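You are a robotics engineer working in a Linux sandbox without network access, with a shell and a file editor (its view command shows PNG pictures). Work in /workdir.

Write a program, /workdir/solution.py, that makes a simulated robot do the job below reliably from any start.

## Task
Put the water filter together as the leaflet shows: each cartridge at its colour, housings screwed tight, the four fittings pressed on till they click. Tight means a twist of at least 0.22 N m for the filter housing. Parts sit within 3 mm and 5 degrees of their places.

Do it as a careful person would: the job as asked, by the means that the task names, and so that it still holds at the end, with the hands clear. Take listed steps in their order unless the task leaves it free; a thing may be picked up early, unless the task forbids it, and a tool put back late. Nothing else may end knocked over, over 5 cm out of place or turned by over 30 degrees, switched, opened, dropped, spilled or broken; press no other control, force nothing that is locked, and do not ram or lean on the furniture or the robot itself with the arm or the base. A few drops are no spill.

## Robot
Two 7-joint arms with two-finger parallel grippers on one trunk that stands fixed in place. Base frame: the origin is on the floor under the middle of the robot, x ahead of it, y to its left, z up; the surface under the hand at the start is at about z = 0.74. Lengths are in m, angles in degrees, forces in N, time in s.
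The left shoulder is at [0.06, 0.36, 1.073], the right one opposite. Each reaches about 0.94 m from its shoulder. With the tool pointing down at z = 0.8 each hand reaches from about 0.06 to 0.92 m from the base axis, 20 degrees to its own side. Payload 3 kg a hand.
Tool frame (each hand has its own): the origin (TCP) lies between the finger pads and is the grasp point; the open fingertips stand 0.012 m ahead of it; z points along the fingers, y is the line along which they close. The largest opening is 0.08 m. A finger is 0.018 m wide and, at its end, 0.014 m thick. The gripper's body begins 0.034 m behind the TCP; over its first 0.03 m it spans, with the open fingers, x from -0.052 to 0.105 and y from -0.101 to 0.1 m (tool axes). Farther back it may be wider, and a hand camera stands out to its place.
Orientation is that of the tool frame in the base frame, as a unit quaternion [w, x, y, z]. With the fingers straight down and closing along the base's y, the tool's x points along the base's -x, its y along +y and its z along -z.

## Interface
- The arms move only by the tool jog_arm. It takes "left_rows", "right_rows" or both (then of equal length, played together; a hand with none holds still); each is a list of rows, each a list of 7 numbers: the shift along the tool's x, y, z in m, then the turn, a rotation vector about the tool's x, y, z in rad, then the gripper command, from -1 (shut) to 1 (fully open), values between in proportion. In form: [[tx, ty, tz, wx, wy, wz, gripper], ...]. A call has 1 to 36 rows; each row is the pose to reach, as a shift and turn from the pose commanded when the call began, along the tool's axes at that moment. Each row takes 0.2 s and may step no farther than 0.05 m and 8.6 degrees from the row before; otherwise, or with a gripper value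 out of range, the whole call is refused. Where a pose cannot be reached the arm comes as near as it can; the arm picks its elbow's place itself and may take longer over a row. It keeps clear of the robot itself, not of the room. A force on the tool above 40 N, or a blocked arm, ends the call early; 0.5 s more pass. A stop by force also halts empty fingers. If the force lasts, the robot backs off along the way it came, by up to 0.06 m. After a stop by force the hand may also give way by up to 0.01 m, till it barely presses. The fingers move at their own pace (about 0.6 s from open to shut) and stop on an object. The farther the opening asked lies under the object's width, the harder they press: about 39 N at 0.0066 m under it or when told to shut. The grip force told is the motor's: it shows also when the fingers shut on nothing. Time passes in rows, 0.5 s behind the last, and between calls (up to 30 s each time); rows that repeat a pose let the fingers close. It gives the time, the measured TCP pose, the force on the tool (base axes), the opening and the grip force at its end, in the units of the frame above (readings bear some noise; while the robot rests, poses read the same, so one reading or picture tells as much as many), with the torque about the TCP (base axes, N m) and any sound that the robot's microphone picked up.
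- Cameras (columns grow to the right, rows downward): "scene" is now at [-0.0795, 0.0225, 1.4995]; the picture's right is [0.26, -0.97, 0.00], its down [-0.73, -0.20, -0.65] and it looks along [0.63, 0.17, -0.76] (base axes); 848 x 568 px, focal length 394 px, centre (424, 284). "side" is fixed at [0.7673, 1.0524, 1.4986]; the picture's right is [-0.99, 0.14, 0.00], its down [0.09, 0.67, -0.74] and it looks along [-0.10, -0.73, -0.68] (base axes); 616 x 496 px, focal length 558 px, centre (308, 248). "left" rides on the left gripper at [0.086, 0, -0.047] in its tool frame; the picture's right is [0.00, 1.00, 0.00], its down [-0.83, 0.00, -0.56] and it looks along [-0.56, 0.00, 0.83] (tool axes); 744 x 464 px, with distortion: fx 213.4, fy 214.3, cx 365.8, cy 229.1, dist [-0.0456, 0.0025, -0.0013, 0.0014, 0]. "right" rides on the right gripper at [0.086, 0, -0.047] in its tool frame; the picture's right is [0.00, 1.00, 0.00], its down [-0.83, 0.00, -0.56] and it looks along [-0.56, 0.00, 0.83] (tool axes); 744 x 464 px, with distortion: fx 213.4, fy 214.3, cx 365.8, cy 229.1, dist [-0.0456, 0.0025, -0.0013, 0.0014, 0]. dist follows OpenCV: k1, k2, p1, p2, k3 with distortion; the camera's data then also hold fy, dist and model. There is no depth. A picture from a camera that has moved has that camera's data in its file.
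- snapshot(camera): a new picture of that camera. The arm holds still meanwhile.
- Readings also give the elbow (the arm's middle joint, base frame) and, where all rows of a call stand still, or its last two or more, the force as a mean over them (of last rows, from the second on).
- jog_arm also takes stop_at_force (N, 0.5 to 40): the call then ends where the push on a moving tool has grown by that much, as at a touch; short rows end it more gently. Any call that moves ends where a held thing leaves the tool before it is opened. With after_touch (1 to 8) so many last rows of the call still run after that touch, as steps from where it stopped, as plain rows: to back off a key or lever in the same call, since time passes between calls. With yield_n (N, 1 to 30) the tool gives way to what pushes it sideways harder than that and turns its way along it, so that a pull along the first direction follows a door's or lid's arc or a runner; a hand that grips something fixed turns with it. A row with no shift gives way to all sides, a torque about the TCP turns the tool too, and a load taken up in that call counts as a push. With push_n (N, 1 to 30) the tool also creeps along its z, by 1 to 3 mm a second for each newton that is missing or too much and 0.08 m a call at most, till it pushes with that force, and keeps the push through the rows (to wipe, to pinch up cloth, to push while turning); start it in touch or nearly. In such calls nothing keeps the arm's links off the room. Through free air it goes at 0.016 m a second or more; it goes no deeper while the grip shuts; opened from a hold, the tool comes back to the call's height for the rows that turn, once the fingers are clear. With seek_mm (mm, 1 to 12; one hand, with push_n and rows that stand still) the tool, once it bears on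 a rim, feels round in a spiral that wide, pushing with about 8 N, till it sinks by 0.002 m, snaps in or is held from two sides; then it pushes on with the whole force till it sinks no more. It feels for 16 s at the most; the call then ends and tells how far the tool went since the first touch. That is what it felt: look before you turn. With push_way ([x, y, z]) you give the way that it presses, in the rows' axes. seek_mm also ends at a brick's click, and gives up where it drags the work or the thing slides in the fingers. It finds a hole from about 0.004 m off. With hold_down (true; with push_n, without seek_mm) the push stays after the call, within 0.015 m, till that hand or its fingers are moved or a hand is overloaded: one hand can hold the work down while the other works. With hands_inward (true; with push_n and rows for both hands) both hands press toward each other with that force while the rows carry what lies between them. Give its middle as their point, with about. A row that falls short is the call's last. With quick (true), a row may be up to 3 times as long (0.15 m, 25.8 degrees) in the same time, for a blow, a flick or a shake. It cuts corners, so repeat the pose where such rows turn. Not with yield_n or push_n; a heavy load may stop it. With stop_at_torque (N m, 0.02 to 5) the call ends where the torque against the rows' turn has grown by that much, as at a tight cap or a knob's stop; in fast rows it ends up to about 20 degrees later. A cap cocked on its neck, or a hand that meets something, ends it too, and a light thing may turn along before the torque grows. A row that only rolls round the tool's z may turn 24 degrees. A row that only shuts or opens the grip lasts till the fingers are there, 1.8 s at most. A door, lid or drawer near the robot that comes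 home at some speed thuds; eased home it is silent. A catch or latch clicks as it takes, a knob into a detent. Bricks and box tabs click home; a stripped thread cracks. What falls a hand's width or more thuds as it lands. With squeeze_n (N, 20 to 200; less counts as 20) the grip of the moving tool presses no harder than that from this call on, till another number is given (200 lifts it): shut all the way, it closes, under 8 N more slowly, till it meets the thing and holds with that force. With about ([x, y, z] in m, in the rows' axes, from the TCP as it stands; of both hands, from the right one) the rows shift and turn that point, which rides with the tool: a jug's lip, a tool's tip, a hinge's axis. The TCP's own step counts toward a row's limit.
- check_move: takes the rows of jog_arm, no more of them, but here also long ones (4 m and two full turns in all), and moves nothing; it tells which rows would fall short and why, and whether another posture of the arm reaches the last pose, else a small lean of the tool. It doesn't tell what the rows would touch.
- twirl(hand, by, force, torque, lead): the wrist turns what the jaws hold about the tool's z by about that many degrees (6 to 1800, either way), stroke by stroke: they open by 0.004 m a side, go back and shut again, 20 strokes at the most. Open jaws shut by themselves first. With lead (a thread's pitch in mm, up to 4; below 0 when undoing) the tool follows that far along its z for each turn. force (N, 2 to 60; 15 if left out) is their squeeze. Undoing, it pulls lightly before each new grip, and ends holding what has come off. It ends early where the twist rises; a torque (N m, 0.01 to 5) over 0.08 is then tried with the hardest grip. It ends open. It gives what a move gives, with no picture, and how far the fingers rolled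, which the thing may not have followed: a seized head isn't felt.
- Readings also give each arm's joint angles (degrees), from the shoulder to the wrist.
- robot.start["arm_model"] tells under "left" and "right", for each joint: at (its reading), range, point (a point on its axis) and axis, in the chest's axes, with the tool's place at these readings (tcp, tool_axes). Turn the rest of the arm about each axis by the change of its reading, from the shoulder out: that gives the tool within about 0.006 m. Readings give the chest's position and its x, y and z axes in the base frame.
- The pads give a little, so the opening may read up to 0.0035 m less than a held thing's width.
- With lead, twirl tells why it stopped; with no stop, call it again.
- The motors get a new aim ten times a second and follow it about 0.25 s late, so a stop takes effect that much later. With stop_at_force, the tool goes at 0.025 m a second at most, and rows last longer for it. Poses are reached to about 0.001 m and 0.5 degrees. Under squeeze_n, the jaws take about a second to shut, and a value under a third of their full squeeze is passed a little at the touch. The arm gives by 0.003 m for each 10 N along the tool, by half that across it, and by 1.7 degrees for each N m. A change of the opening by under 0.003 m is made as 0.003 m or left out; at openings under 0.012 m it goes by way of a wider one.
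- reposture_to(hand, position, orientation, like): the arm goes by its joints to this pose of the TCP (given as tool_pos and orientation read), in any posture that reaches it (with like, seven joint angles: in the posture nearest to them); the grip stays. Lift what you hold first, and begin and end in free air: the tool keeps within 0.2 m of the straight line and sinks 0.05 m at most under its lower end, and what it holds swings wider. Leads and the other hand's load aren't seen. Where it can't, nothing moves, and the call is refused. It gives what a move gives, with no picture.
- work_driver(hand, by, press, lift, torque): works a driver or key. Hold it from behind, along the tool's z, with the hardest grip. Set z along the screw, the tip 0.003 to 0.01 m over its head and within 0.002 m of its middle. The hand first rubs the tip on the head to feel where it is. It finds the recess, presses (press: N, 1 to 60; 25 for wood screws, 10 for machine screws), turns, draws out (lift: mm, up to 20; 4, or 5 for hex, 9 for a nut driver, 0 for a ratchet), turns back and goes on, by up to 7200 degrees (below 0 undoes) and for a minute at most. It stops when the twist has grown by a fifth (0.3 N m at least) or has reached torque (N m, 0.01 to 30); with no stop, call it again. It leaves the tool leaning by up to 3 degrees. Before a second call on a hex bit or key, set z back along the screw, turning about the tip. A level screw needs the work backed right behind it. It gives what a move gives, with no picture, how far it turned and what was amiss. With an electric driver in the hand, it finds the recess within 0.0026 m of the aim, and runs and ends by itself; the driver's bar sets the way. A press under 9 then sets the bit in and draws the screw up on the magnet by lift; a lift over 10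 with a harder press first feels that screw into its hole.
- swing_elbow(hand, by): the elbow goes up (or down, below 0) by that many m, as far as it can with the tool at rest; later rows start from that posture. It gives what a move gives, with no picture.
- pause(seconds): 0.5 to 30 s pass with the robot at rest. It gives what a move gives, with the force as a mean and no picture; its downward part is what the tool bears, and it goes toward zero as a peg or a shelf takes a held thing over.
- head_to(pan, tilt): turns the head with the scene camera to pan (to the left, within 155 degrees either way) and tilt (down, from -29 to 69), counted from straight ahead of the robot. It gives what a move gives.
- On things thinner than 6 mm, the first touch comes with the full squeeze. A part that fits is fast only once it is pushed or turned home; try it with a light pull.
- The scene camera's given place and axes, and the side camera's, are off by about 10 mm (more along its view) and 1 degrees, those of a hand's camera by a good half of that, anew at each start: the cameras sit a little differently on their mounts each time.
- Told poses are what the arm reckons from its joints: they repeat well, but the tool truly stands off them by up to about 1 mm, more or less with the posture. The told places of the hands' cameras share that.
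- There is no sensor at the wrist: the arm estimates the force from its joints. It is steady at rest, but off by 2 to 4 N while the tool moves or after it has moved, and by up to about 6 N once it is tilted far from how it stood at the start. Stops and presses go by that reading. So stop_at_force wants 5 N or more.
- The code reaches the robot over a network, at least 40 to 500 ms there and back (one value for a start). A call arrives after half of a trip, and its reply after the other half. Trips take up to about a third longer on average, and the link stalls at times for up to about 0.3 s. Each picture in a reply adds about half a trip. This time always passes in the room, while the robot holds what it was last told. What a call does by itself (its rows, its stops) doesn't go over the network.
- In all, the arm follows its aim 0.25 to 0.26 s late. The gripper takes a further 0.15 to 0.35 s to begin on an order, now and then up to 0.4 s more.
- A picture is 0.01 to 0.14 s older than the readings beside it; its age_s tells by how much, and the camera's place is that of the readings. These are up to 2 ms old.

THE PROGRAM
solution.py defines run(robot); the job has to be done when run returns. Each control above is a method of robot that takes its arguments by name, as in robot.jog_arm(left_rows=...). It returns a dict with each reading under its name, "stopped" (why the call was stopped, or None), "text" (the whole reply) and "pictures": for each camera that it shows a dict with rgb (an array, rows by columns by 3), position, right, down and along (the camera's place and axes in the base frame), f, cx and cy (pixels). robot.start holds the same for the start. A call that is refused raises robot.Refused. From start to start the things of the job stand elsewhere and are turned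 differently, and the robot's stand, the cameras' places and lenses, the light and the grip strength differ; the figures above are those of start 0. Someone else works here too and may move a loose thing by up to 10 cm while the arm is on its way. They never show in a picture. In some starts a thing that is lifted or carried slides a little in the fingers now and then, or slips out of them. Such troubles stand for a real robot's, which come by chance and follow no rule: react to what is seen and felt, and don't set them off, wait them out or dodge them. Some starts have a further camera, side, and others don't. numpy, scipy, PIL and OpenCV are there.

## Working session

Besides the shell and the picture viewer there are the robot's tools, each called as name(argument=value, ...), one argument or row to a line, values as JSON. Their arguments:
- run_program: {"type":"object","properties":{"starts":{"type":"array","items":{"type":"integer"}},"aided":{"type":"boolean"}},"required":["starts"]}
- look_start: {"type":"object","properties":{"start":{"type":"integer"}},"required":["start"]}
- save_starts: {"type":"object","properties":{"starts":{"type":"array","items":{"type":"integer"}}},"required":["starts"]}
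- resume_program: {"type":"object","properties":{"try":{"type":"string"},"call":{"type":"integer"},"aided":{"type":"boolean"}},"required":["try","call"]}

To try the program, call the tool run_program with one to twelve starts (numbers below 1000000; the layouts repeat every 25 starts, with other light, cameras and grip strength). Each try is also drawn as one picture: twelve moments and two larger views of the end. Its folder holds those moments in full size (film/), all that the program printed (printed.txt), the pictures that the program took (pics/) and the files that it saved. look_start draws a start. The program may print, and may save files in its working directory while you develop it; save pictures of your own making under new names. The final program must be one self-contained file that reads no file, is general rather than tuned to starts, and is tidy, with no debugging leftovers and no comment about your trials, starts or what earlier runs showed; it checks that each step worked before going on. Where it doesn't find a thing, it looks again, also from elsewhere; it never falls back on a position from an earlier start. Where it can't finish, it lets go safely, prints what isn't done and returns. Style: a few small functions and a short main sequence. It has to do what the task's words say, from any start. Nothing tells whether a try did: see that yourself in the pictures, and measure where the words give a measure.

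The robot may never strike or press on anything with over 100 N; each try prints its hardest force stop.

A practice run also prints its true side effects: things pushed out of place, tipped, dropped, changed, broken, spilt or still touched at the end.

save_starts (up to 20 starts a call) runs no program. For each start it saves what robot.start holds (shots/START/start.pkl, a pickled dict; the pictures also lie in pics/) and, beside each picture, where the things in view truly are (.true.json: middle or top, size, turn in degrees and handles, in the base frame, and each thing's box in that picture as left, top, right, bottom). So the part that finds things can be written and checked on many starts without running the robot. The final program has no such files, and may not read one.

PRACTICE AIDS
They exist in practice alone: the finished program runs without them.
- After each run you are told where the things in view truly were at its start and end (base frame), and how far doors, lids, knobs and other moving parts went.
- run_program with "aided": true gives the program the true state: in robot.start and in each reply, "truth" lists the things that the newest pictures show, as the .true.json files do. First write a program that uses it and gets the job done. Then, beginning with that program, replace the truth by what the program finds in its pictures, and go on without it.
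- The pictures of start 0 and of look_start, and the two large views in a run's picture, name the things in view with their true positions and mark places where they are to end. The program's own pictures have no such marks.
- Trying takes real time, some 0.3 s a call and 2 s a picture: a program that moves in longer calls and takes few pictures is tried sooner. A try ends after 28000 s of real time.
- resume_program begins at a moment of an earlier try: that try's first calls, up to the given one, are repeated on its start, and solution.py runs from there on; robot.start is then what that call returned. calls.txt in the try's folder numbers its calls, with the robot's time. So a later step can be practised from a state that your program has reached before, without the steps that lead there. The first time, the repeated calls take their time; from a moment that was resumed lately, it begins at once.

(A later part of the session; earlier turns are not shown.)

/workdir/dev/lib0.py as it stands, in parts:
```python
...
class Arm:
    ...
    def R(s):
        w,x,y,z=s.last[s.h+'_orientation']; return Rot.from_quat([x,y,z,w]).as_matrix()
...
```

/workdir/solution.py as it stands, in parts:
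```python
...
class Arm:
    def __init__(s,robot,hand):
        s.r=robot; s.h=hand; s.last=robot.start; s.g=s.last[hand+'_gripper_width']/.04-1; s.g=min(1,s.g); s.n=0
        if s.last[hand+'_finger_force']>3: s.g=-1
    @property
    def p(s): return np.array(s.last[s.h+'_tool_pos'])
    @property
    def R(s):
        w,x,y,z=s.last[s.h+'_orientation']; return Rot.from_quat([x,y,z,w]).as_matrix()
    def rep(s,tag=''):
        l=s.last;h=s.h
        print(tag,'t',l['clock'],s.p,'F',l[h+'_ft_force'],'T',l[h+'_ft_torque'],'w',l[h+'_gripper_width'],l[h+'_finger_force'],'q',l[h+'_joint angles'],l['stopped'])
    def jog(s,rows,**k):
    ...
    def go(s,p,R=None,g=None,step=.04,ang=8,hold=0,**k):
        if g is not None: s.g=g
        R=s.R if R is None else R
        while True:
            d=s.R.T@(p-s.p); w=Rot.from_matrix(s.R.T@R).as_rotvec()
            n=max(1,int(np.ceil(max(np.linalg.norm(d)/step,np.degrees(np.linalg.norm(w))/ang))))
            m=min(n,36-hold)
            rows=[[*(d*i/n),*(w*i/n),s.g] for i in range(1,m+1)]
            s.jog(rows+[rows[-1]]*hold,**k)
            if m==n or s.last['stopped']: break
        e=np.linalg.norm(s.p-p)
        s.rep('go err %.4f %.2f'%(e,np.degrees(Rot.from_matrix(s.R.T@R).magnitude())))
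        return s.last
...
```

```bash
cd /workdir; cut -c1-200 runs/005_start3/printed.txt | head -34; python3 -c "
import cv2,numpy as np
r='runs/005_start3/'
ims=[cv2.resize(cv2.imread(r+f'hand{i}.png')[::-1,::-1][40:380,200:560],None,fx=1.8,fy=1.8,interpolation=cv2.INTER_CUBIC) for i in (0,45,90,-45,-90,0)]
cv2.imwrite('tmp/a.png',np.vstack([np.hstack(ims[:3]),np.hstack(ims[3:])]))
"
```

```text
go err 0.0010 0.37 t 2.8 [ 0.4206 -0.1493  1.1497] F [-0.8, 0.1, -1.0] T [-0.02, -0.01, 0.0] w 0.08 0.1 q [31.2, -25.4, -0.9, 132.9, -0.1, 72.6, -14.7] None
go err 0.0013 0.52 t 6.0 [ 0.4495 -0.0141  1.2354] F [0.9, 2.0, -0.2] T [-0.24, 0.04, 0.02] w 0.08 0.1 q [62.9, -25.8, -26.9, 132.6, 48.1, 44.5, -82.9] None
go err 0.0007 0.26 t 8.0 [0.4494 0.17   1.1504] F [1.8, 1.6, 2.0] T [-0.1, 0.07, -0.07] w 0.08 0.1 q [3.0, -24.1, 19.9, 130.2, 8.2, 73.0, 18.9] None
go err 0.0010 0.27 t 10.0 [0.4508 0.1706 1.1499] F [1.2, 1.2, 0.8] T [-0.05, -0.04, -0.14] w 0.08 0.0 q [-4.4, -25.3, 25.9, 130.2, 11.6, 73.1, 60.8] None
go err 0.0003 0.23 t 12.0 [0.4499 0.1699 1.1497] F [1.8, 0.7, -0.2] T [-0.1, 0.06, -0.04] w 0.08 0.0 q [-12.4, -27.5, 32.7, 130.2, 15.0, 73.9, 103.1] None
go err 0.0002 0.33 t 16.2 [0.4499 0.1702 1.1499] F [0.9, 1.4, 2.7] T [-0.13, 0.0, -0.01] w 0.08 0.1 q [10.2, -23.2, 13.7, 130.3, 5.7, 72.5, -24.2] None
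go err 0.0011 0.32 t 18.3 [0.45   0.1693 1.1509] F [2.3, 1.7, 1.1] T [-0.24, 0.19, -0.19] w 0.08 0.0 q [17.6, -22.9, 7.4, 130.5, 2.9, 72.0, -66.5] None
go err 0.0013 0.35 t 20.2 [0.4987 0.3503 1.0499] F [1.3, 0.6, 2.0] T [0.02, 0.05, -0.14] w 0.08 0.1 q [2.1, -17.2, -0.8, 140.6, -0.2, 56.6, -43.2] None
go err 0.0005 0.26 t 23.5 [ 0.3495 -0.3998  1.1   ] F [0.5, 0.7, -0.6] T [-0.09, -0.04, -0.15] w 0.08 0.0 q [-3.7, -49.5, -3.6, 156.5, -2.7, 73.1, -5.2] None
go err 0.0007 0.34 t 25.3 [0.6456 0.3024 0.8729] F [1.7, 0.8, 2.2] T [-0.11, 0.1, -0.08] w 0.08 0.0 q [4.5, 23.0, 1.2, 118.9, -0.9, 38.2, -38.5] None
go err 0.0005 0.40 t 26.6 [0.6657 0.2828 0.8722] F [0.3, 2.1, 1.6] T [-0.34, -0.03, -0.04] w 0.08 0.1 q [10.7, 31.4, -1.6, 102.7, -8.8, 58.5, -30.5] None
go err 0.0005 0.20 t 28.8 [0.621  0.2706 0.8733] F [0.8, 0.4, 2.2] T [-0.06, 0.12, -0.04] w 0.08 0.0 q [14.2, 20.3, -5.1, 123.6, 2.8, 36.2, 7.0] None
go err 0.0005 0.24 t 30.8 [0.6059 0.2416 0.883 ] F [0.0, 1.5, 1.0] T [-0.15, -0.17, -0.09] w 0.08 0.0 q [23.8, 18.1, -11.4, 125.5, 5.5, 36.8, 53.7] None
go err 0.0010 0.16 t 32.8 [0.6573 0.2692 0.8826] F [0.9, 1.1, 1.9] T [-0.22, -0.03, -0.05] w 0.08 0.1 q [26.4, 25.3, -18.4, 115.2, 11.7, 41.3, 90.9] None
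go err 0.0016 0.46 t 34.8 [0.6779 0.2731 0.8936] F [0.7, 2.6, 0.3] T [-0.21, -0.01, -0.15] w 0.08 0.0 q [54.1, 38.5, -51.1, 108.4, 38.5, 52.1, 118.9] None
go err 0.0005 0.37 t 36.1 [0.6837 0.3357 0.872 ] F [0.3, 0.7, 1.4] T [-0.03, -0.07, -0.11] w 0.08 0.0 q [41.8, 34.0, -42.4, 115.2, 55.4, 39.0, 97.0] None
go err 0.0271 106.39 t 38.2 [0.6779 0.3289 0.8745] F [1.7, 1.3, -0.3] T [-0.12, -0.09, -0.12] w 0.08 0.0 q [69.2, 69.8, -79.2, 114.3, 88.2, 68.7, 118.9] None
go err 0.0239 62.05 t 39.2 [0.6778 0.3292 0.8745] F [1.6, 1.4, -0.3] T [-0.13, -0.11, -0.12] w 0.08 0.0 q [69.2, 69.7, -79.2, 114.3, 88.2, 68.7, 118.9] None
go err 0.0584 151.72 t 40.1 [0.6778 0.3293 0.8745] F [1.6, 1.4, -0.3] T [-0.13, -0.11, -0.14] w 0.08 0.1 q [69.2, 69.7, -79.2, 114.3, 88.2, 68.7, 118.9] None
go err 0.0492 151.04 t 41.1 [0.6778 0.3293 0.8745] F [1.6, 1.3, -0.3] T [-0.1, -0.08, -0.12] w 0.08 0.1 q [69.2, 69.7, -79.2, 114.3, 88.2, 68.7, 118.9] None
go err 0.0492 151.04 t 42.7 [0.6778 0.3292 0.8745] F [1.6, 1.3, -0.3] T [-0.11, -0.11, -0.14] w 0.06 0.0 q [69.2, 69.7, -79.2, 114.3, 88.2, 68.7, 118.9] None
go err 0.0492 151.04 t 44.2 [0.6778 0.3293 0.8745] F [1.5, 1.4, -0.3] T [-0.1, -0.11, -0.12] w 0.0401 0.0 q [69.2, 69.7, -79.2, 114.3, 88.2, 68.7, 118.9] None
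go err 0.0492 151.04 t 45.7 [0.6778 0.3292 0.8745] F [1.6, 1.3, -0.3] T [-0.11, -0.09, -0.15] w 0.0199 0.1 q [69.2, 69.7, -79.2, 114.3, 88.2, 68.7, 118.9] None
go err 0.0492 151.04 t 47.2 [0.6778 0.3292 0.8745] F [1.6, 1.3, -0.3] T [-0.12, -0.09, -0.12] w 0.0 31.4 q [69.2, 69.7, -79.2, 114.3, 88.2, 68.7, 118.9] None
go err 0.0000 0.00 t 49.2 [0.6778 0.3292 0.8745] F [1.6, 1.4, -0.3] T [-0.12, -0.11, -0.12] w 0.0796 0.1 q [69.2, 69.7, -79.2, 114.3, 88.2, 68.7, 118.9] None
go err 0.1050 151.04 t 50.1 [0.6778 0.3292 0.8745] F [1.6, 1.4, -0.3] T [-0.11, -0.09, -0.13] w 0.0796 0.0 q [69.2, 69.7, -79.2, 114.3, 88.2, 68.7, 118.9] None
go err 0.0692 151.04 t 51.1 [0.6778 0.3292 0.8745] F [1.6, 1.4, -0.2] T [-0.11, -0.11, -0.13] w 0.0796 0.1 q [69.2, 69.7, -79.2, 114.3, 88.2, 68.7, 118.9] None
go err 0.1799 151.04 t 52.1 [0.6778 0.3292 0.8745] F [1.6, 1.4, -0.3] T [-0.12, -0.1, -0.13] w 0.0796 0.1 q [69.2, 69.7, -79.2, 114.3, 88.2, 68.7, 118.9] None
go err 0.0530 0.47 t 53.1 [0.6781 0.3292 0.8815] F [2.0, 0.9, 1.8] T [-0.13, 0.08, -0.2] w 0.0796 0.0 q [69.5, 70.1, -80.3, 114.3, 88.2, 69.8, 118.6] None
go err 0.1401 151.50 t 54.0 [0.6782 0.3286 0.8814] F [1.7, 0.6, 2.4] T [-0.06, 0.1, -0.15] w 0.0796 0.0 q [69.6, 70.1, -80.3, 114.3, 88.2, 69.8, 118.7] None
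go err 0.1492 151.50 t 55.0 [0.6782 0.3287 0.8814] F [1.7, 0.6, 2.4] T [-0.09, 0.08, -0.16] w 0.0796 0.1 q [69.6, 70.1, -80.3, 114.3, 88.2, 69.8, 118.7] None
go err 0.1606 152.19 t 56.0 [0.6782 0.3287 0.8814] F [1.7, 0.6, 2.4] T [-0.08, 0.09, -0.17] w 0.0796 0.0 q [69.6, 70.1, -80.3, 114.3, 88.2, 69.8, 118.7] None
go err 0.0010 0.13 t 57.4 [0.6419 0.364  0.9812] F [2.8, 0.3, 1.5] T [0.0, 0.26, -0.17] w 0.0796 0.1 q [74.6, 64.2, -93.0, 120.4, 79.0, 76.6, 116.7] None
go err 0.2650 162.64 t 58.3 [0.6425 0.3698 0.9789] F [1.5, 0.5, 1.2] T [-0.01, 0.12, -0.16] w 0.0796 0.0 q [72.2, 77.9, -98.1, 119.9, 88.4, 88.8, 118.7] None
```

View /workdir/tmp/a.png

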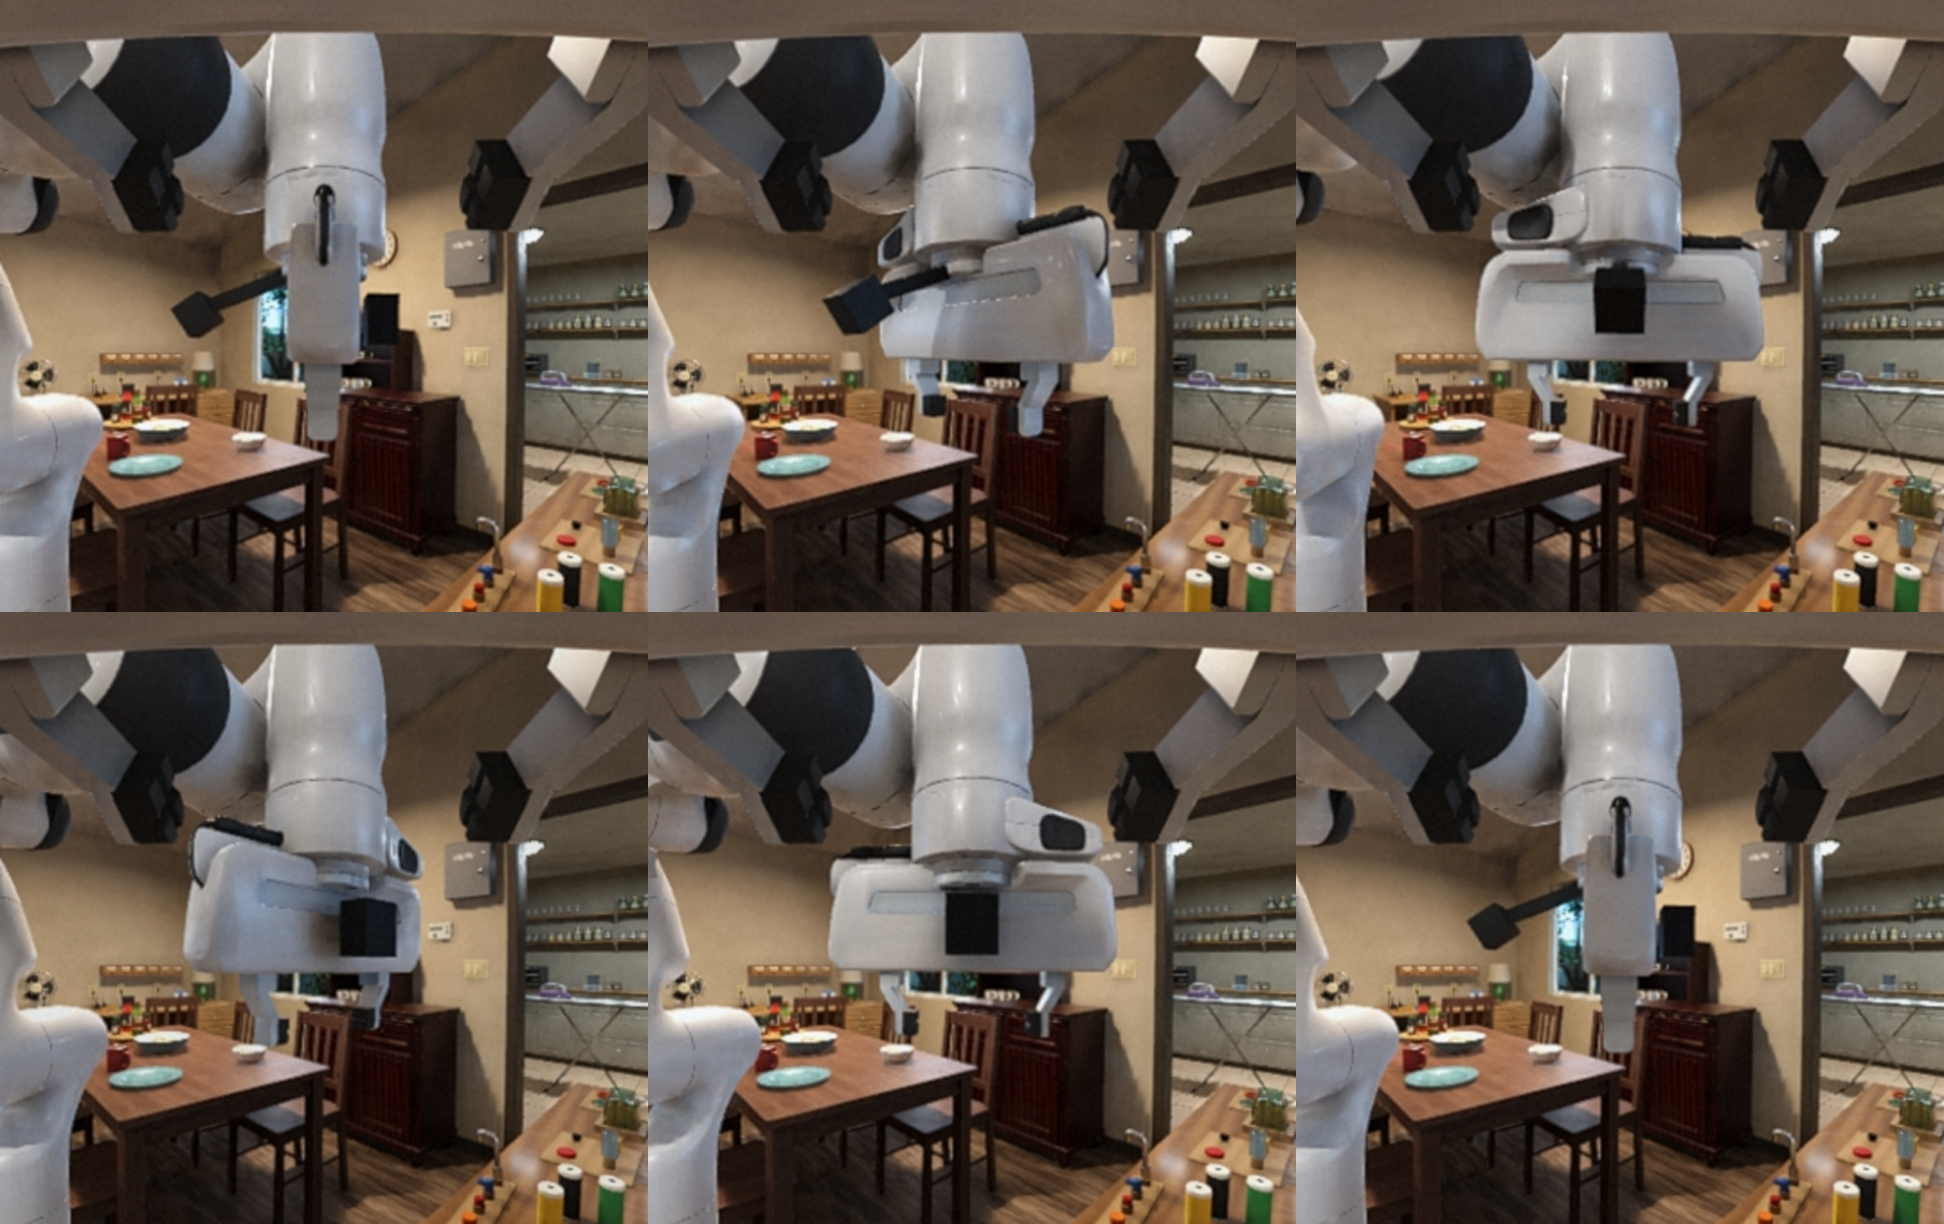

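```bash
cd /workdir; python3 -c "
import cv2,numpy as np,pickle,glob
from scipy.spatial.transform import Rotation as Rot
np.set_printoptions(precision=4,suppress=True)
r='runs/005_start3/'
for n in ['cal%d'%i for i in range(7)]+['fit2','fit3','hou0','hou1']:
    d=pickle.load(open(r+n+'.pkl','rb')); p,R=d['tool']
    print(n,R.T@(d['position']-p),R.T@d['along'],R.T@d['right'],d['age_s'])
ims=[cv2.resize(cv2.imread(r+f'{i}.png')[::-1,::-1],None,fx=1.3,fy=1.3,interpolation=cv2.INTER_CUBIC) for i in ('cal4','fit2','fit3','hou1')]
cv2.imwrite('tmp/b.png',np.vstack([np.hstack(ims[:2]),np.hstack(ims[2:])]))
"
```

```text
cal0 [ 0.0851  0.0002 -0.047 ] [-0.5639  0.0005  0.8259] [-0.0013  1.     -0.0015] 0.034
cal1 [ 0.0857  0.0001 -0.0476] [-0.5618  0.0005  0.8273] [-0.0002  1.     -0.0007] 0.021
cal2 [ 0.0853 -0.0004 -0.0478] [-0.5622  0.0009  0.8269] [-0.0009  1.     -0.0016] 0.036
cal3 [ 0.0859 -0.0005 -0.0478] [-0.5641  0.0005  0.8258] [-0.0016  1.     -0.0017] 0.018
cal4 [ 0.0859  0.     -0.0478] [-0.563  -0.0006  0.8265] [-0.0014  1.     -0.0003] 0.033
cal5 [ 0.0866  0.0013 -0.0477] [-0.5616 -0.0029  0.8274] [-0.0028  1.      0.0017] 0.018
cal6 [ 0.0865  0.0005 -0.0476] [-0.5631 -0.0025  0.8263] [-0.0023  1.      0.0015] 0.038
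fit2 [ 0.0861 -0.0006 -0.0479] [-0.5645  0.0015  0.8255] [ 0.0011  1.     -0.001 ] 0.043
fit3 [ 0.0864 -0.001  -0.048 ] [-0.5623 -0.0016  0.8269] [-0.0039  1.     -0.0008] 0.022
hou0 [ 0.0851  0.0019 -0.0481] [-0.5584 -0.0049  0.8296] [-0.0045  1.      0.0028] 0.023
hou1 [ 0.0852  0.0001 -0.0474] [-0.5608  0.0004  0.8278] [-0.0015  1.     -0.0016] 0.026
```

View /workdir/tmp/b.png

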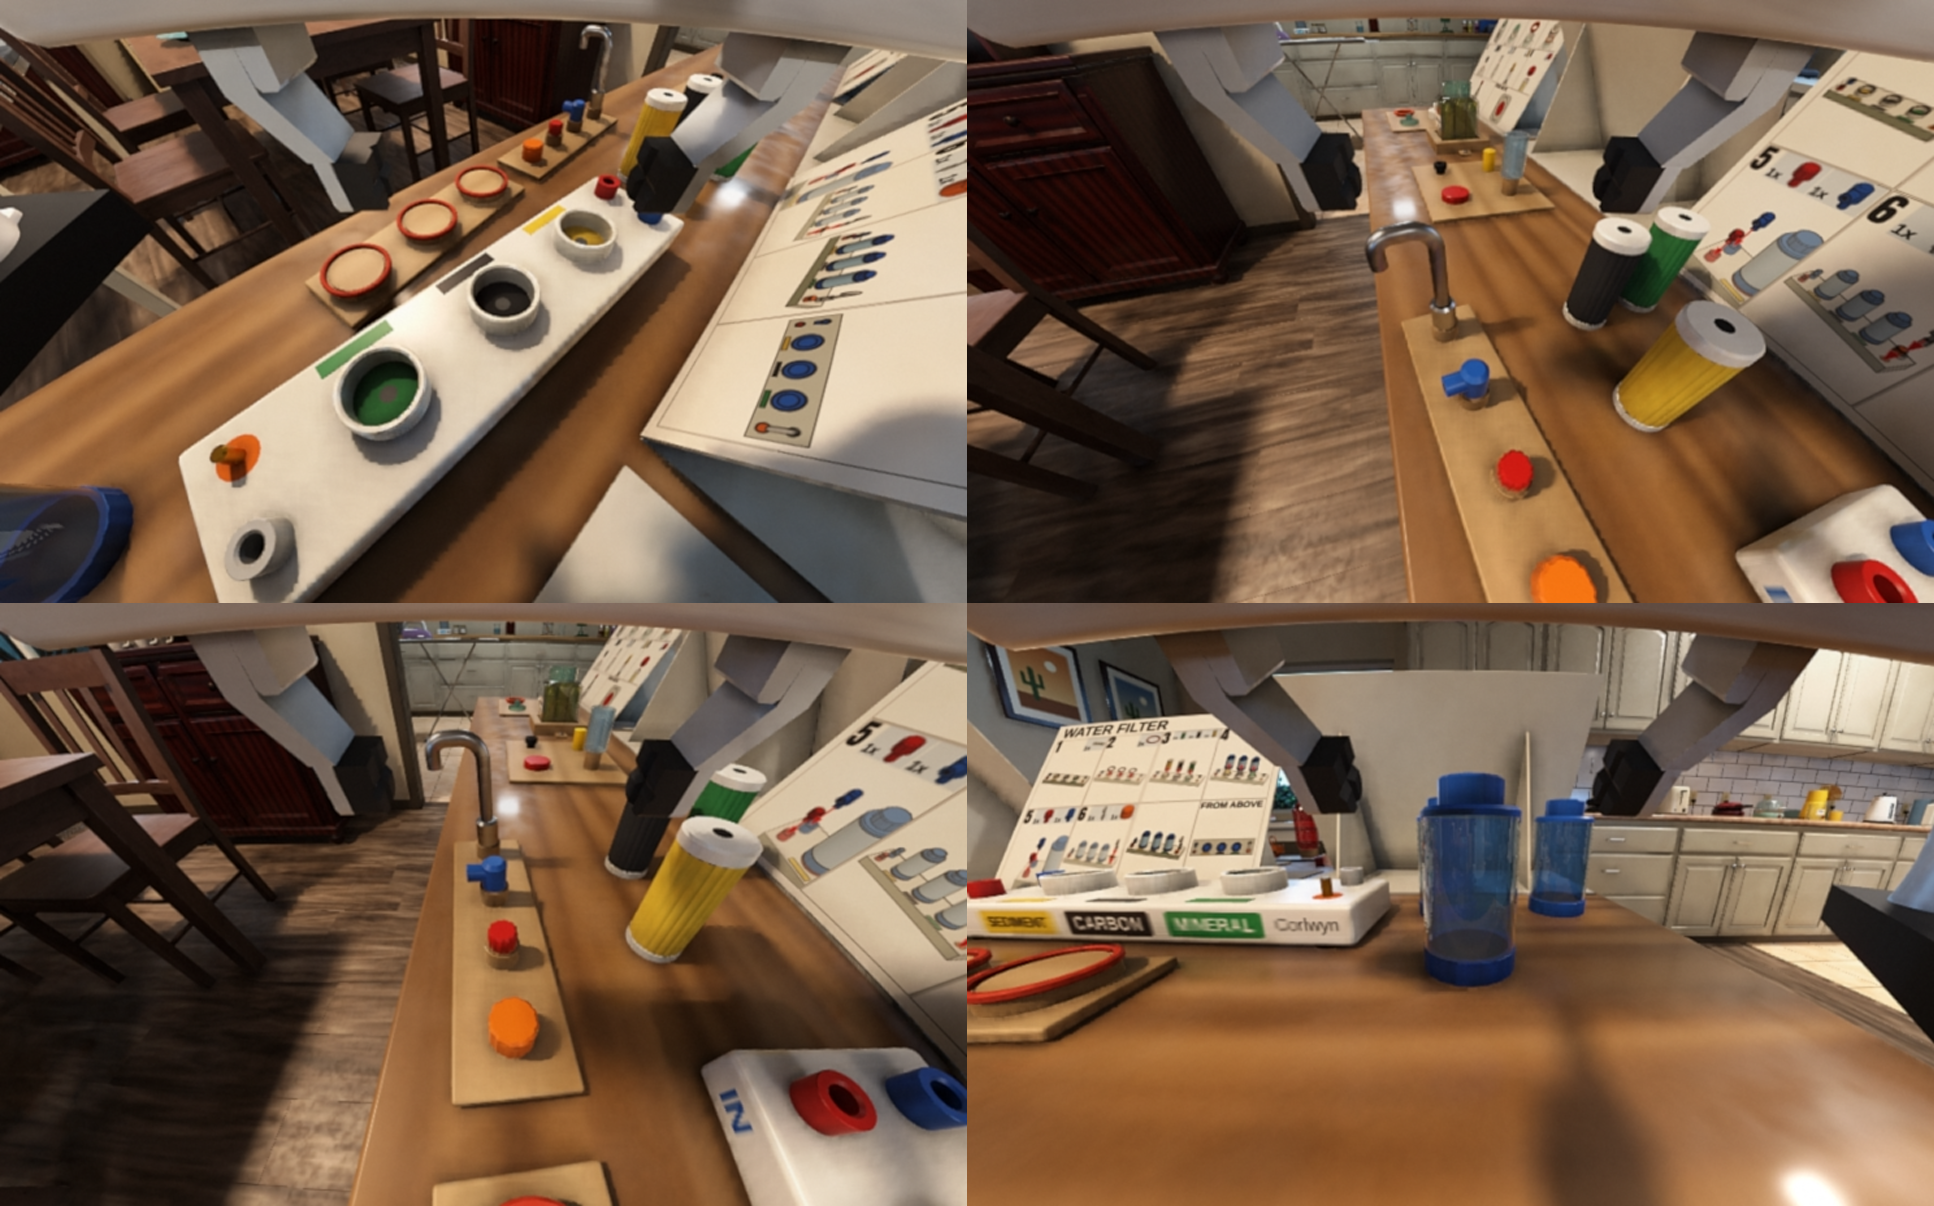

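```bash
cd /workdir; cat > dev/lib0.py <<'E'
import numpy as np, cv2, pickle, time
from scipy.spatial.transform import Rotation as Rot
np.set_printoptions(precision=4,suppress=True,linewidth=160)
U=np.array([1,1,0])/2**.5; V=np.array([-1,1,0])/2**.5; Z=np.array([0,0,1.])
def uvz(u,v,z): return u*U+v*V+z*Z
def rot(v): return Rot.from_rotvec(v).as_matrix()
def down(az,tilt=0,taz=None):
    R=rot(Z*np.radians(az))@np.diag([-1.,1,-1])
    a=np.radians(az if taz is None else taz)
    return rot(np.array([np.sin(a),-np.cos(a),0])*np.radians(tilt))@R
CAM=np.array([.0858,0,-.0478])
def split(R,arm_az):
    z=R[:,2]; ax=np.cross(-Z,z); n=np.linalg.norm(ax)
    lean=ax/max(n,1e-9)*np.arctan2(n,-z[2]); x=rot(-lean)@R[:,0]
    az=np.degrees(np.arctan2(-x[1],-x[0]))
    return (az-arm_az+225)%360-225+arm_az,lean
class Arm:
    def __init__(s,robot,hand):
        s.r=robot; s.h=hand
        if not hasattr(robot,'last'): robot.last=robot.start
        s.g=min(1,s.last[hand+'_gripper_width']/.04-1)
        if s.last[hand+'_finger_force']>3: s.g=-1
        s.sh=np.array([.06,.36 if hand=='left' else -.36,1.073])
    @property
    def last(s): return s.r.last
    @property
    def p(s): return np.array(s.last[s.h+'_tool_pos'])
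    @property
    def R(s):
        w,x,y,z=s.last[s.h+'_orientation']; return Rot.from_quat([x,y,z,w]).as_matrix()
    def rep(s,tag=''):
        l=s.last;h=s.h
        print(tag,'t',l['clock'],s.p,'F',l[h+'_ft_force'],'T',l[h+'_ft_torque'],'w',l[h+'_gripper_width'],l[h+'_finger_force'],'q',np.round(l[h+'_joint angles']).astype(int),l['stopped'],s.extra())
    def extra(s):
        return [x for x in s.last['text'].split('\n') if not x.startswith(('left','right','chest','head','clock'))]
    def call(s,name,**k):
        s.r.last=getattr(s.r,name)(**k); return s.last
    def jog(s,rows,**k):
        return s.call('jog_arm',**{s.h+'_rows':[list(map(float,r)) for r in rows]},**k)
    def azi(s,p): return np.degrees(np.arctan2(*(p-s.sh)[1::-1]))
    def go(s,p,R=None,g=None,step=.04,ang=8,hold=1,tag='go',**k):
        if g is not None: s.g=g
        R=s.R if R is None else R
        while True:
            p0,R0=s.p,s.R
            a0,l0=split(R0,s.azi(p0)); a1,l1=split(R,s.azi(p))
            n=max(1,int(np.ceil(max(np.linalg.norm(p-p0)/step,(abs(a1-a0)+np.degrees(np.linalg.norm(l1-l0)))/ang))))
            m=min(n,36-hold,int(170/ang))
            rows=[]
            for i in range(1,m+1):
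                t=i/n; Ri=rot(l0+(l1-l0)*t)@down(a0+(a1-a0)*t)
                rows.append([*(R0.T@(p-p0)*t),*Rot.from_matrix(R0.T@Ri).as_rotvec(),s.g])
            s.jog(rows+[rows[-1]]*hold,**k)
            if m==n or s.last['stopped']: break
        e=np.linalg.norm(s.p-p)
        s.rep(tag+' err %.4f %.2f'%(e,np.degrees(Rot.from_matrix(s.R.T@R).magnitude())))
        return s.last
    def snap(s,name,cam=None):
        cam=cam or s.h
        r=s.r.snapshot(camera=cam)
        d=dict(r['pictures'][cam]); d['tool']=(s.p,s.R); d['truth']=r.get('truth'); d['w']=s.last[s.h+'_gripper_width']
        pickle.dump(d,open(name+'.pkl','wb')); cv2.imwrite(name+'.png',d['rgb'][...,::-1]); return d
    def look(s,name,c,R,**k):
        s.go(c-R@CAM,R,**k); return s.snap(name)
def things(d,name): return [t for t in d['truth'] if name in t['name']]
E
cat > dev/e3.py <<'E'
def run(robot):
    L=Arm(robot,'left'); Rr=Arm(robot,'right')
    Rr.go(np.array([.35,-.40,1.10]),down(0))
    c=np.array([.657,.292,.77])
    i=0
    for az,tilt,du,h in ((-45,0,0,.15),(-45,-15,0,.17),(0,0,-.03,.15),(45,0,-.05,.16),(90,0,0,.16),(-90,0,0,.16),(-135,0,0,.16),(-180,0,0,.17),(-45,-25,.0,.2),(-45,20,0,.12)):
        R=down(az,tilt); al=R@np.array([-.56,0,.83])
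        L.look(f'cal{i}',c+U*du-al*h/-al[2],R,hold=3); i+=1
        L.call('pause',seconds=1); L.rep('   pause')
    for g in (1,.5,0,-.5,-1):
        L.go(np.array([.657,.292,.83])+V*.05,down(-45,-20),g=g,hold=4); L.snap(f'fing{g}')
    L.go(L.p,g=1,hold=2)
    for j,(du,az) in enumerate(((.12,-45),(.0,-45),(-.09,-45))):
        L.go(c+U*du+V*.0+Z*.05,down(az,0),hold=3); L.snap(f'near{j}')
    L.go(L.p+Z*.06)
    L.go(np.array([.591,.402,.80]),down(-45,0),hold=3); L.snap('seal0')
    L.go(np.array([.591,.402,.78])+V*.0,down(-45,0),hold=3); L.snap('seal1')
    L.go(np.array([.591,.402,.80])-V*.02,down(-45,35),hold=3); L.snap('seal2')
    L.go(L.p+Z*.1+V*.05)
    for j,p in enumerate(((.718,.552),(.764,.617))):
        L.go(np.array([*p,.90])+V*.10,down(-30,30))
        L.go(np.array([*p,.81])+V*.0,down(-30,30),hold=3); L.snap(f'fit{j}')
        L.go(np.array([*p,.90])+V*.10,down(-30,30))
    L.go(np.array([.79,.67,.89]),down(35,25),hold=3); L.snap('fit2')
    L.go(np.array([.75,.60,.83]),down(50,25),hold=3); L.snap('fit3')
    L.go(np.array([.6,.4,.95]),down(-45,0))
    L.go(np.array([.424,.155,.88]),down(-45,0),hold=3); L.snap('hou0')
    L.go(np.array([.424,.155,.875]),down(-45,35),hold=3); L.snap('hou1')
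    L.go(L.p+Z*.1+V*.05)
E
cat dev/lib0.py dev/e3.py > solution.py
```

```text
(no output)
```

run_program(
  starts=[3],
  aided=true,
)

```text
start 3: the program crashed; ended at 0 s after 0 calls; force stops 0; side effects: none; picture: runs/006_start3/film.png
truly, at the start (base frame, m): filter base middle [0.657, 0.292, 0.765], turned -137.0 degrees; housing seal middle [0.641, 0.465, 0.758], turned -129.0 degrees; sediment cartridge middle [0.825, 0.506, 0.785], turned -142.0 degrees; housing seal middle [0.591, 0.402, 0.758], turned -129.0 degrees; carbon cartridge middle [0.894, 0.563, 0.785], turned -148.0 degrees; housing seal middle [0.542, 0.34, 0.758], turned -129.0 degrees; mineral cartridge middle [0.942, 0.522, 0.785], turned -149.0 degrees; filter housing middle [0.513, 0.091, 0.794], turned -153.0 degrees; filter housing middle [0.424, 0.155, 0.794], turned -162.0 degrees; filter housing middle [0.441, 0.004, 0.794], turned -133.0 degrees; spout middle [0.792, 0.672, 0.801], turned -130.0 degrees; tap knob middle [0.702, 0.533, 0.758], turned -130.0 degrees; inlet elbow middle [0.764, 0.617, 0.766], turned -130.0 degrees; drain stopper middle [0.734, 0.571, 0.762], turned -130.0 degrees; feeder leaflet middle [0.651, -0.015, 0.873], turned 45.0 degrees; seal board middle [0.592, 0.402, 0.749], turned -128.0 degrees
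truly, at the end (base frame, m): filter base middle [0.657, 0.292, 0.765], turned -137.0 degrees; housing seal middle [0.641, 0.465, 0.758], turned -129.0 degrees; sediment cartridge middle [0.825, 0.506, 0.785], turned -142.0 degrees; housing seal middle [0.591, 0.402, 0.758], turned -129.0 degrees; carbon cartridge middle [0.894, 0.563, 0.785], turned -148.0 degrees; housing seal middle [0.542, 0.34, 0.758], turned -129.0 degrees; mineral cartridge middle [0.942, 0.522, 0.785], turned -149.0 degrees; filter housing middle [0.513, 0.091, 0.794], turned -153.0 degrees; filter housing middle [0.424, 0.155, 0.794], turned -162.0 degrees; filter housing middle [0.441, 0.004, 0.794], turned -133.0 degrees; spout middle [0.792, 0.672, 0.801], turned -130.0 degrees; tap knob middle [0.702, 0.533, 0.758], turned -130.0 degrees; inlet elbow middle [0.764, 0.617, 0.766], turned -130.0 degrees; drain stopper middle [0.734, 0.571, 0.762], turned -130.0 degrees; feeder leaflet middle [0.651, -0.015, 0.873], turned 45.0 degrees; seal board middle [0.592, 0.402, 0.749], turned -128.0 degrees
Traceback (most recent call last):
  File "solution.py", line 67, in run
    L=Arm(robot,'left'); Rr=Arm(robot,'right')
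  File "solution.py", line 21, in __init__
    s.g=min(1,s.last[hand+'_gripper_width']/.04-1)
              ~~~~~~^^^^^^^^^^^^^^^^^^^^^^^
TypeError: 'function' object is not subscriptable
```

```bash
cd /workdir; sed -i "s/        if not hasattr(robot,'last'): robot.last=robot.start/        ST.setdefault('last',robot.start)/; s/def last(s): return s.r.last/def last(s): return ST['last']/; s/s.r.last=getattr/ST['last']=getattr/; s/^class Arm:/ST={}\nclass Arm:/" dev/lib0.py; cat dev/lib0.py dev/e3.py > solution.py
```

```text
(no output)
```

run_program(
  starts=[3],
  aided=true,
)

```text
start 3: the program ran to its end; ended at 108 s after 75 calls; force stops 1, the hardest at 40 N; side effects: none; picture: runs/007_start3/film.png
truly, at the start (base frame, m): filter base middle [0.657, 0.292, 0.765], turned -137.0 degrees; housing seal middle [0.641, 0.465, 0.758], turned -129.0 degrees; sediment cartridge middle [0.825, 0.506, 0.785], turned -142.0 degrees; housing seal middle [0.591, 0.402, 0.758], turned -129.0 degrees; carbon cartridge middle [0.894, 0.563, 0.785], turned -148.0 degrees; housing seal middle [0.542, 0.34, 0.758], turned -129.0 degrees; mineral cartridge middle [0.942, 0.522, 0.785], turned -149.0 degrees; filter housing middle [0.513, 0.091, 0.794], turned -153.0 degrees; filter housing middle [0.424, 0.155, 0.794], turned -162.0 degrees; filter housing middle [0.441, 0.004, 0.794], turned -133.0 degrees; spout middle [0.792, 0.672, 0.801], turned -130.0 degrees; tap knob middle [0.702, 0.533, 0.758], turned -130.0 degrees; inlet elbow middle [0.764, 0.617, 0.766], turned -130.0 degrees; drain stopper middle [0.734, 0.571, 0.762], turned -130.0 degrees; feeder leaflet middle [0.651, -0.015, 0.873], turned 45.0 degrees; seal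 board middle [0.592, 0.402, 0.749], turned -128.0 degrees
truly, at the end (base frame, m): filter base middle [0.657, 0.292, 0.765], turned -137.0 degrees; housing seal middle [0.641, 0.465, 0.758], turned -129.0 degrees; sediment cartridge middle [0.825, 0.506, 0.785], turned -142.0 degrees; housing seal middle [0.591, 0.402, 0.758], turned -129.0 degrees; carbon cartridge middle [0.894, 0.563, 0.785], turned -148.0 degrees; housing seal middle [0.542, 0.34, 0.758], turned -129.0 degrees; mineral cartridge middle [0.942, 0.522, 0.785], turned -149.0 degrees; filter housing middle [0.513, 0.091, 0.794], turned -153.0 degrees; filter housing middle [0.424, 0.155, 0.794], turned -162.0 degrees; filter housing middle [0.441, 0.004, 0.794], turned -133.0 degrees; spout middle [0.807, 0.661, 0.8], turned -134.0 degrees; tap knob middle [0.707, 0.53, 0.758], turned -135.0 degrees; inlet elbow middle [0.777, 0.608, 0.766], turned -134.0 degrees; drain stopper middle [0.742, 0.565, 0.762], turned -135.0 degrees; seal board middle [0.592, 0.402, 0.749], turned -128.0 degrees; feeder leaflet middle [0.651, -0.015, 0.873], turned 45.0 degrees
None []
go err 0.0005 0.43 t 80.5 [0.5705 0.4233 0.9004] F [0.8, 0.5, 0.8] T [-0.03, -0.05, -0.33] w 0.0796 0.0 q [-87  29  74 146  18   9 -82] None []
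go err 0.0007 0.30 t 82.5 [0.6469 0.6232 0.9004] F [1.3, -0.1, 0.9] T [-0.08, -0.17, -0.02] w 0.0796 0.1 q [-71  34  45 118   9  22 -72] None []
go err 0.0008 0.16 t 84.6 [0.718  0.5512 0.8101] F [2.3, -0.5, 1.8] T [0.14, 0.14, -0.13] w 0.0796 0.1 q [-51  47  34 109   4  13 -63] None []
go err 0.0005 0.28 t 86.4 [0.6475 0.6232 0.8999] F [3.7, -0.3, 1.2] T [-0.08, 0.19, -0.35] w 0.0796 0.0 q [-71  34  46 118   9  22 -71] None []
go err 0.0013 0.25 t 87.6 [0.693  0.6884 0.8989] F [0.2, -0.1, 1.0] T [0.04, -0.18, -0.01] w 0.0796 0.1 q [-65  43  39 100   4  32 -70] None []
go err 0.0464 2.41 t 89.1 [0.7497 0.6418 0.8465] F [2.6, 0.3, 0.5] T [-0.04, 0.1, -0.26] w 0.0796 0.1 q [-54  51  34  95   1  23 -65] stopped in row 5 (left hand): the force on the tool passed its limit at 40 N (the readings are from after the stop); the commanded pose is now the measured one ['stops so far: 1, the hardest at 40 N', 'stopped in row 5 (left hand): the force on the tool passed its limit at 40 N (the readings are from after the stop); the commanded pose is now the measured one']
go err 0.0018 0.34 t 90.8 [0.6915 0.6878 0.8996] F [1.0, 0.3, 0.7] T [-0.06, -0.03, -0.22] w 0.0796 0.1 q [-65  42  39 101   4  31 -71] None ['stops so far: 1, the hardest at 40 N']
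go err 0.0012 0.55 t 94.4 [0.7912 0.6698 0.8902] F [2.4, 0.7, 1.6] T [-0.28, 0.1, 0.03] w 0.0796 0.1 q [-18  46  -6  85  -3  25  16] None ['stops so far: 1, the hardest at 40 N']
go err 0.0007 0.22 t 96.4 [0.7495 0.6001 0.8305] F [1.2, 1.2, 1.4] T [-0.21, -0.08, 0.11] w 0.0796 0.0 q [  0  45 -20 100  -4  17  42] None ['stops so far: 1, the hardest at 40 N']
go err 0.0005 0.32 t 100.6 [0.6002 0.3996 0.9502] F [1.8, 1.4, 2.3] T [-0.19, 0.12, -0.08] w 0.0796 0.1 q [-13   8   9 128  -2  44 -48] None ['stops so far: 1, the hardest at 40 N']
go err 0.0017 0.26 t 103.4 [0.4234 0.1561 0.8812] F [0.6, 1.0, 1.5] T [-0.04, 0.06, 0.0] w 0.0796 0.1 q [  4  -1  25 153   1  28 -17] None ['stops so far: 1, the hardest at 40 N']
go err 0.0008 0.12 t 106.3 [0.4243 0.1544 0.8754] F [1.7, 1.0, 1.1] T [-0.16, 0.07, -0.4] w 0.0796 0.1 q [  13    2   21  149  138    8 -147] None ['stops so far: 1, the hardest at 40 N']
go err 0.0009 0.00 t 108.1 [0.3894 0.1904 0.975 ] F [1.2, 0.1, 1.2] T [-0.02, 0.04, -0.27] w 0.0796 0.1 q [ 23 -29  16 170  78  11 -81] None ['stops so far: 1, the hardest at 40 N']
```

```bash
cd /workdir; cut -c1-150 runs/007_start3/printed.txt | sed -n 2,9p; python3 -c "
import cv2,numpy as np,pickle,glob
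np.set_printoptions(precision=4,suppress=True)
r='runs/007_start3/'
for n in ['cal%d'%i for i in range(10)]:
    d=pickle.load(open(r+n+'.pkl','rb')); p,R=d['tool']
    print(n,R.T@(d['position']-p),R.T@d['along'],R.T@d['right'],d['age_s'])
ims=[cv2.resize(cv2.imread(r+f'{i}.png')[::-1,::-1][100:464,130:630],None,fx=1.9,fy=1.9,interpolation=cv2.INTER_CUBIC) for i in ('near0','near2','seal1','seal2')]
cv2.imwrite('tmp/a.png',np.vstack([np.hstack(ims[:2]),np.hstack(ims[2:])]))
ims=[cv2.resize(cv2.imread(r+f'{i}.png')[::-1,::-1][60:424,130:630],None,fx=1.9,fy=1.9,interpolation=cv2.INTER_CUBIC) for i in ('fit0','fit2','fit3','fing-1')]
cv2.imwrite('tmp/b.png',np.vstack([np.hstack(ims[:2]),np.hstack(ims[2:])]))
"
```

```text
go err 0.0005 0.12 t 6.2 [0.6463 0.3034 0.8722] F [0.6, 0.0, 1.4] T [0.06, 0.14, -0.1] w 0.08 0.1 q [  1  23   5 119  -3  38 -38] None []
   pause t 8.0 [0.6462 0.3035 0.8722] F [0.6, -0.1, 1.3] T [0.03, 0.13, -0.11] w 0.08 0.1 q [  1  23   5 119  -3  38 -38] None []
go err 0.0004 0.07 t 9.6 [0.6658 0.2834 0.8718] F [0.8, 1.1, 0.7] T [-0.04, -0.03, -0.04] w 0.08 0.0 q [  8  32   1 102 -11  59 -29] None []
   pause t 11.4 [0.6658 0.2834 0.8718] F [0.8, 1.0, 0.7] T [-0.04, -0.02, -0.04] w 0.08 0.0 q [  8  32   1 102 -11  59 -29] None []
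go err 0.0006 0.20 t 14.2 [0.6198 0.2707 0.872 ] F [0.7, 1.8, 1.9] T [-0.17, -0.1, -0.15] w 0.08 0.1 q [ 11  20  -2 124   1  36   8] None []
   pause t 16.0 [0.6199 0.2707 0.872 ] F [0.7, 1.9, 1.9] T [-0.16, -0.11, -0.18] w 0.08 0.1 q [ 11  20  -2 124   1  36   8] None []
go err 0.0011 0.24 t 18.4 [0.6068 0.2407 0.8828] F [0.7, 1.6, 1.6] T [-0.28, 0.06, -0.17] w 0.08 0.0 q [ 20  18  -8 125   4  37  55] None []
   pause t 20.2 [0.6068 0.2407 0.8828] F [0.8, 1.6, 1.7] T [-0.28, 0.08, -0.19] w 0.08 0.0 q [ 20  18  -8 125   4  37  55] None []
cal0 [ 0.0856 -0.0002 -0.0478] [-0.5625  0.0027  0.8268] [ 0.0011  1.     -0.0024] 0.029
cal1 [ 0.0853 -0.0001 -0.0476] [-0.561   0.0015  0.8278] [ 0.0003  1.     -0.0016] 0.025
cal2 [ 0.0855 -0.0003 -0.0477] [-0.562   0.0009  0.8271] [-0.      1.     -0.0009] 0.046
cal3 [ 0.0856 -0.0002 -0.0478] [-0.563   0.0017  0.8264] [ 0.      1.     -0.0022] 0.024
cal4 [ 0.0857  0.0002 -0.0478] [-0.5626 -0.0012  0.8267] [-0.0015  1.      0.0005] 0.031
cal5 [ 0.0857 -0.0001 -0.0477] [-0.5611  0.0004  0.8277] [0.0005 1.     0.    ] 0.014
cal6 [ 0.0858  0.     -0.0478] [-0.5603 -0.0007  0.8283] [0.0013 1.     0.0018] 0.034
cal7 [ 0.0858  0.0001 -0.0476] [-0.5627 -0.0011  0.8267] [-0.0005  1.      0.0009] 0.022
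cal8 [ 0.086   0.0002 -0.0477] [-0.5629  0.0011  0.8266] [-0.0002  1.     -0.0015] 0.016
cal9 [ 0.0853  0.0002 -0.0476] [-0.5608 -0.0002  0.8279] [-0.0009  1.     -0.0006] 0.037
```

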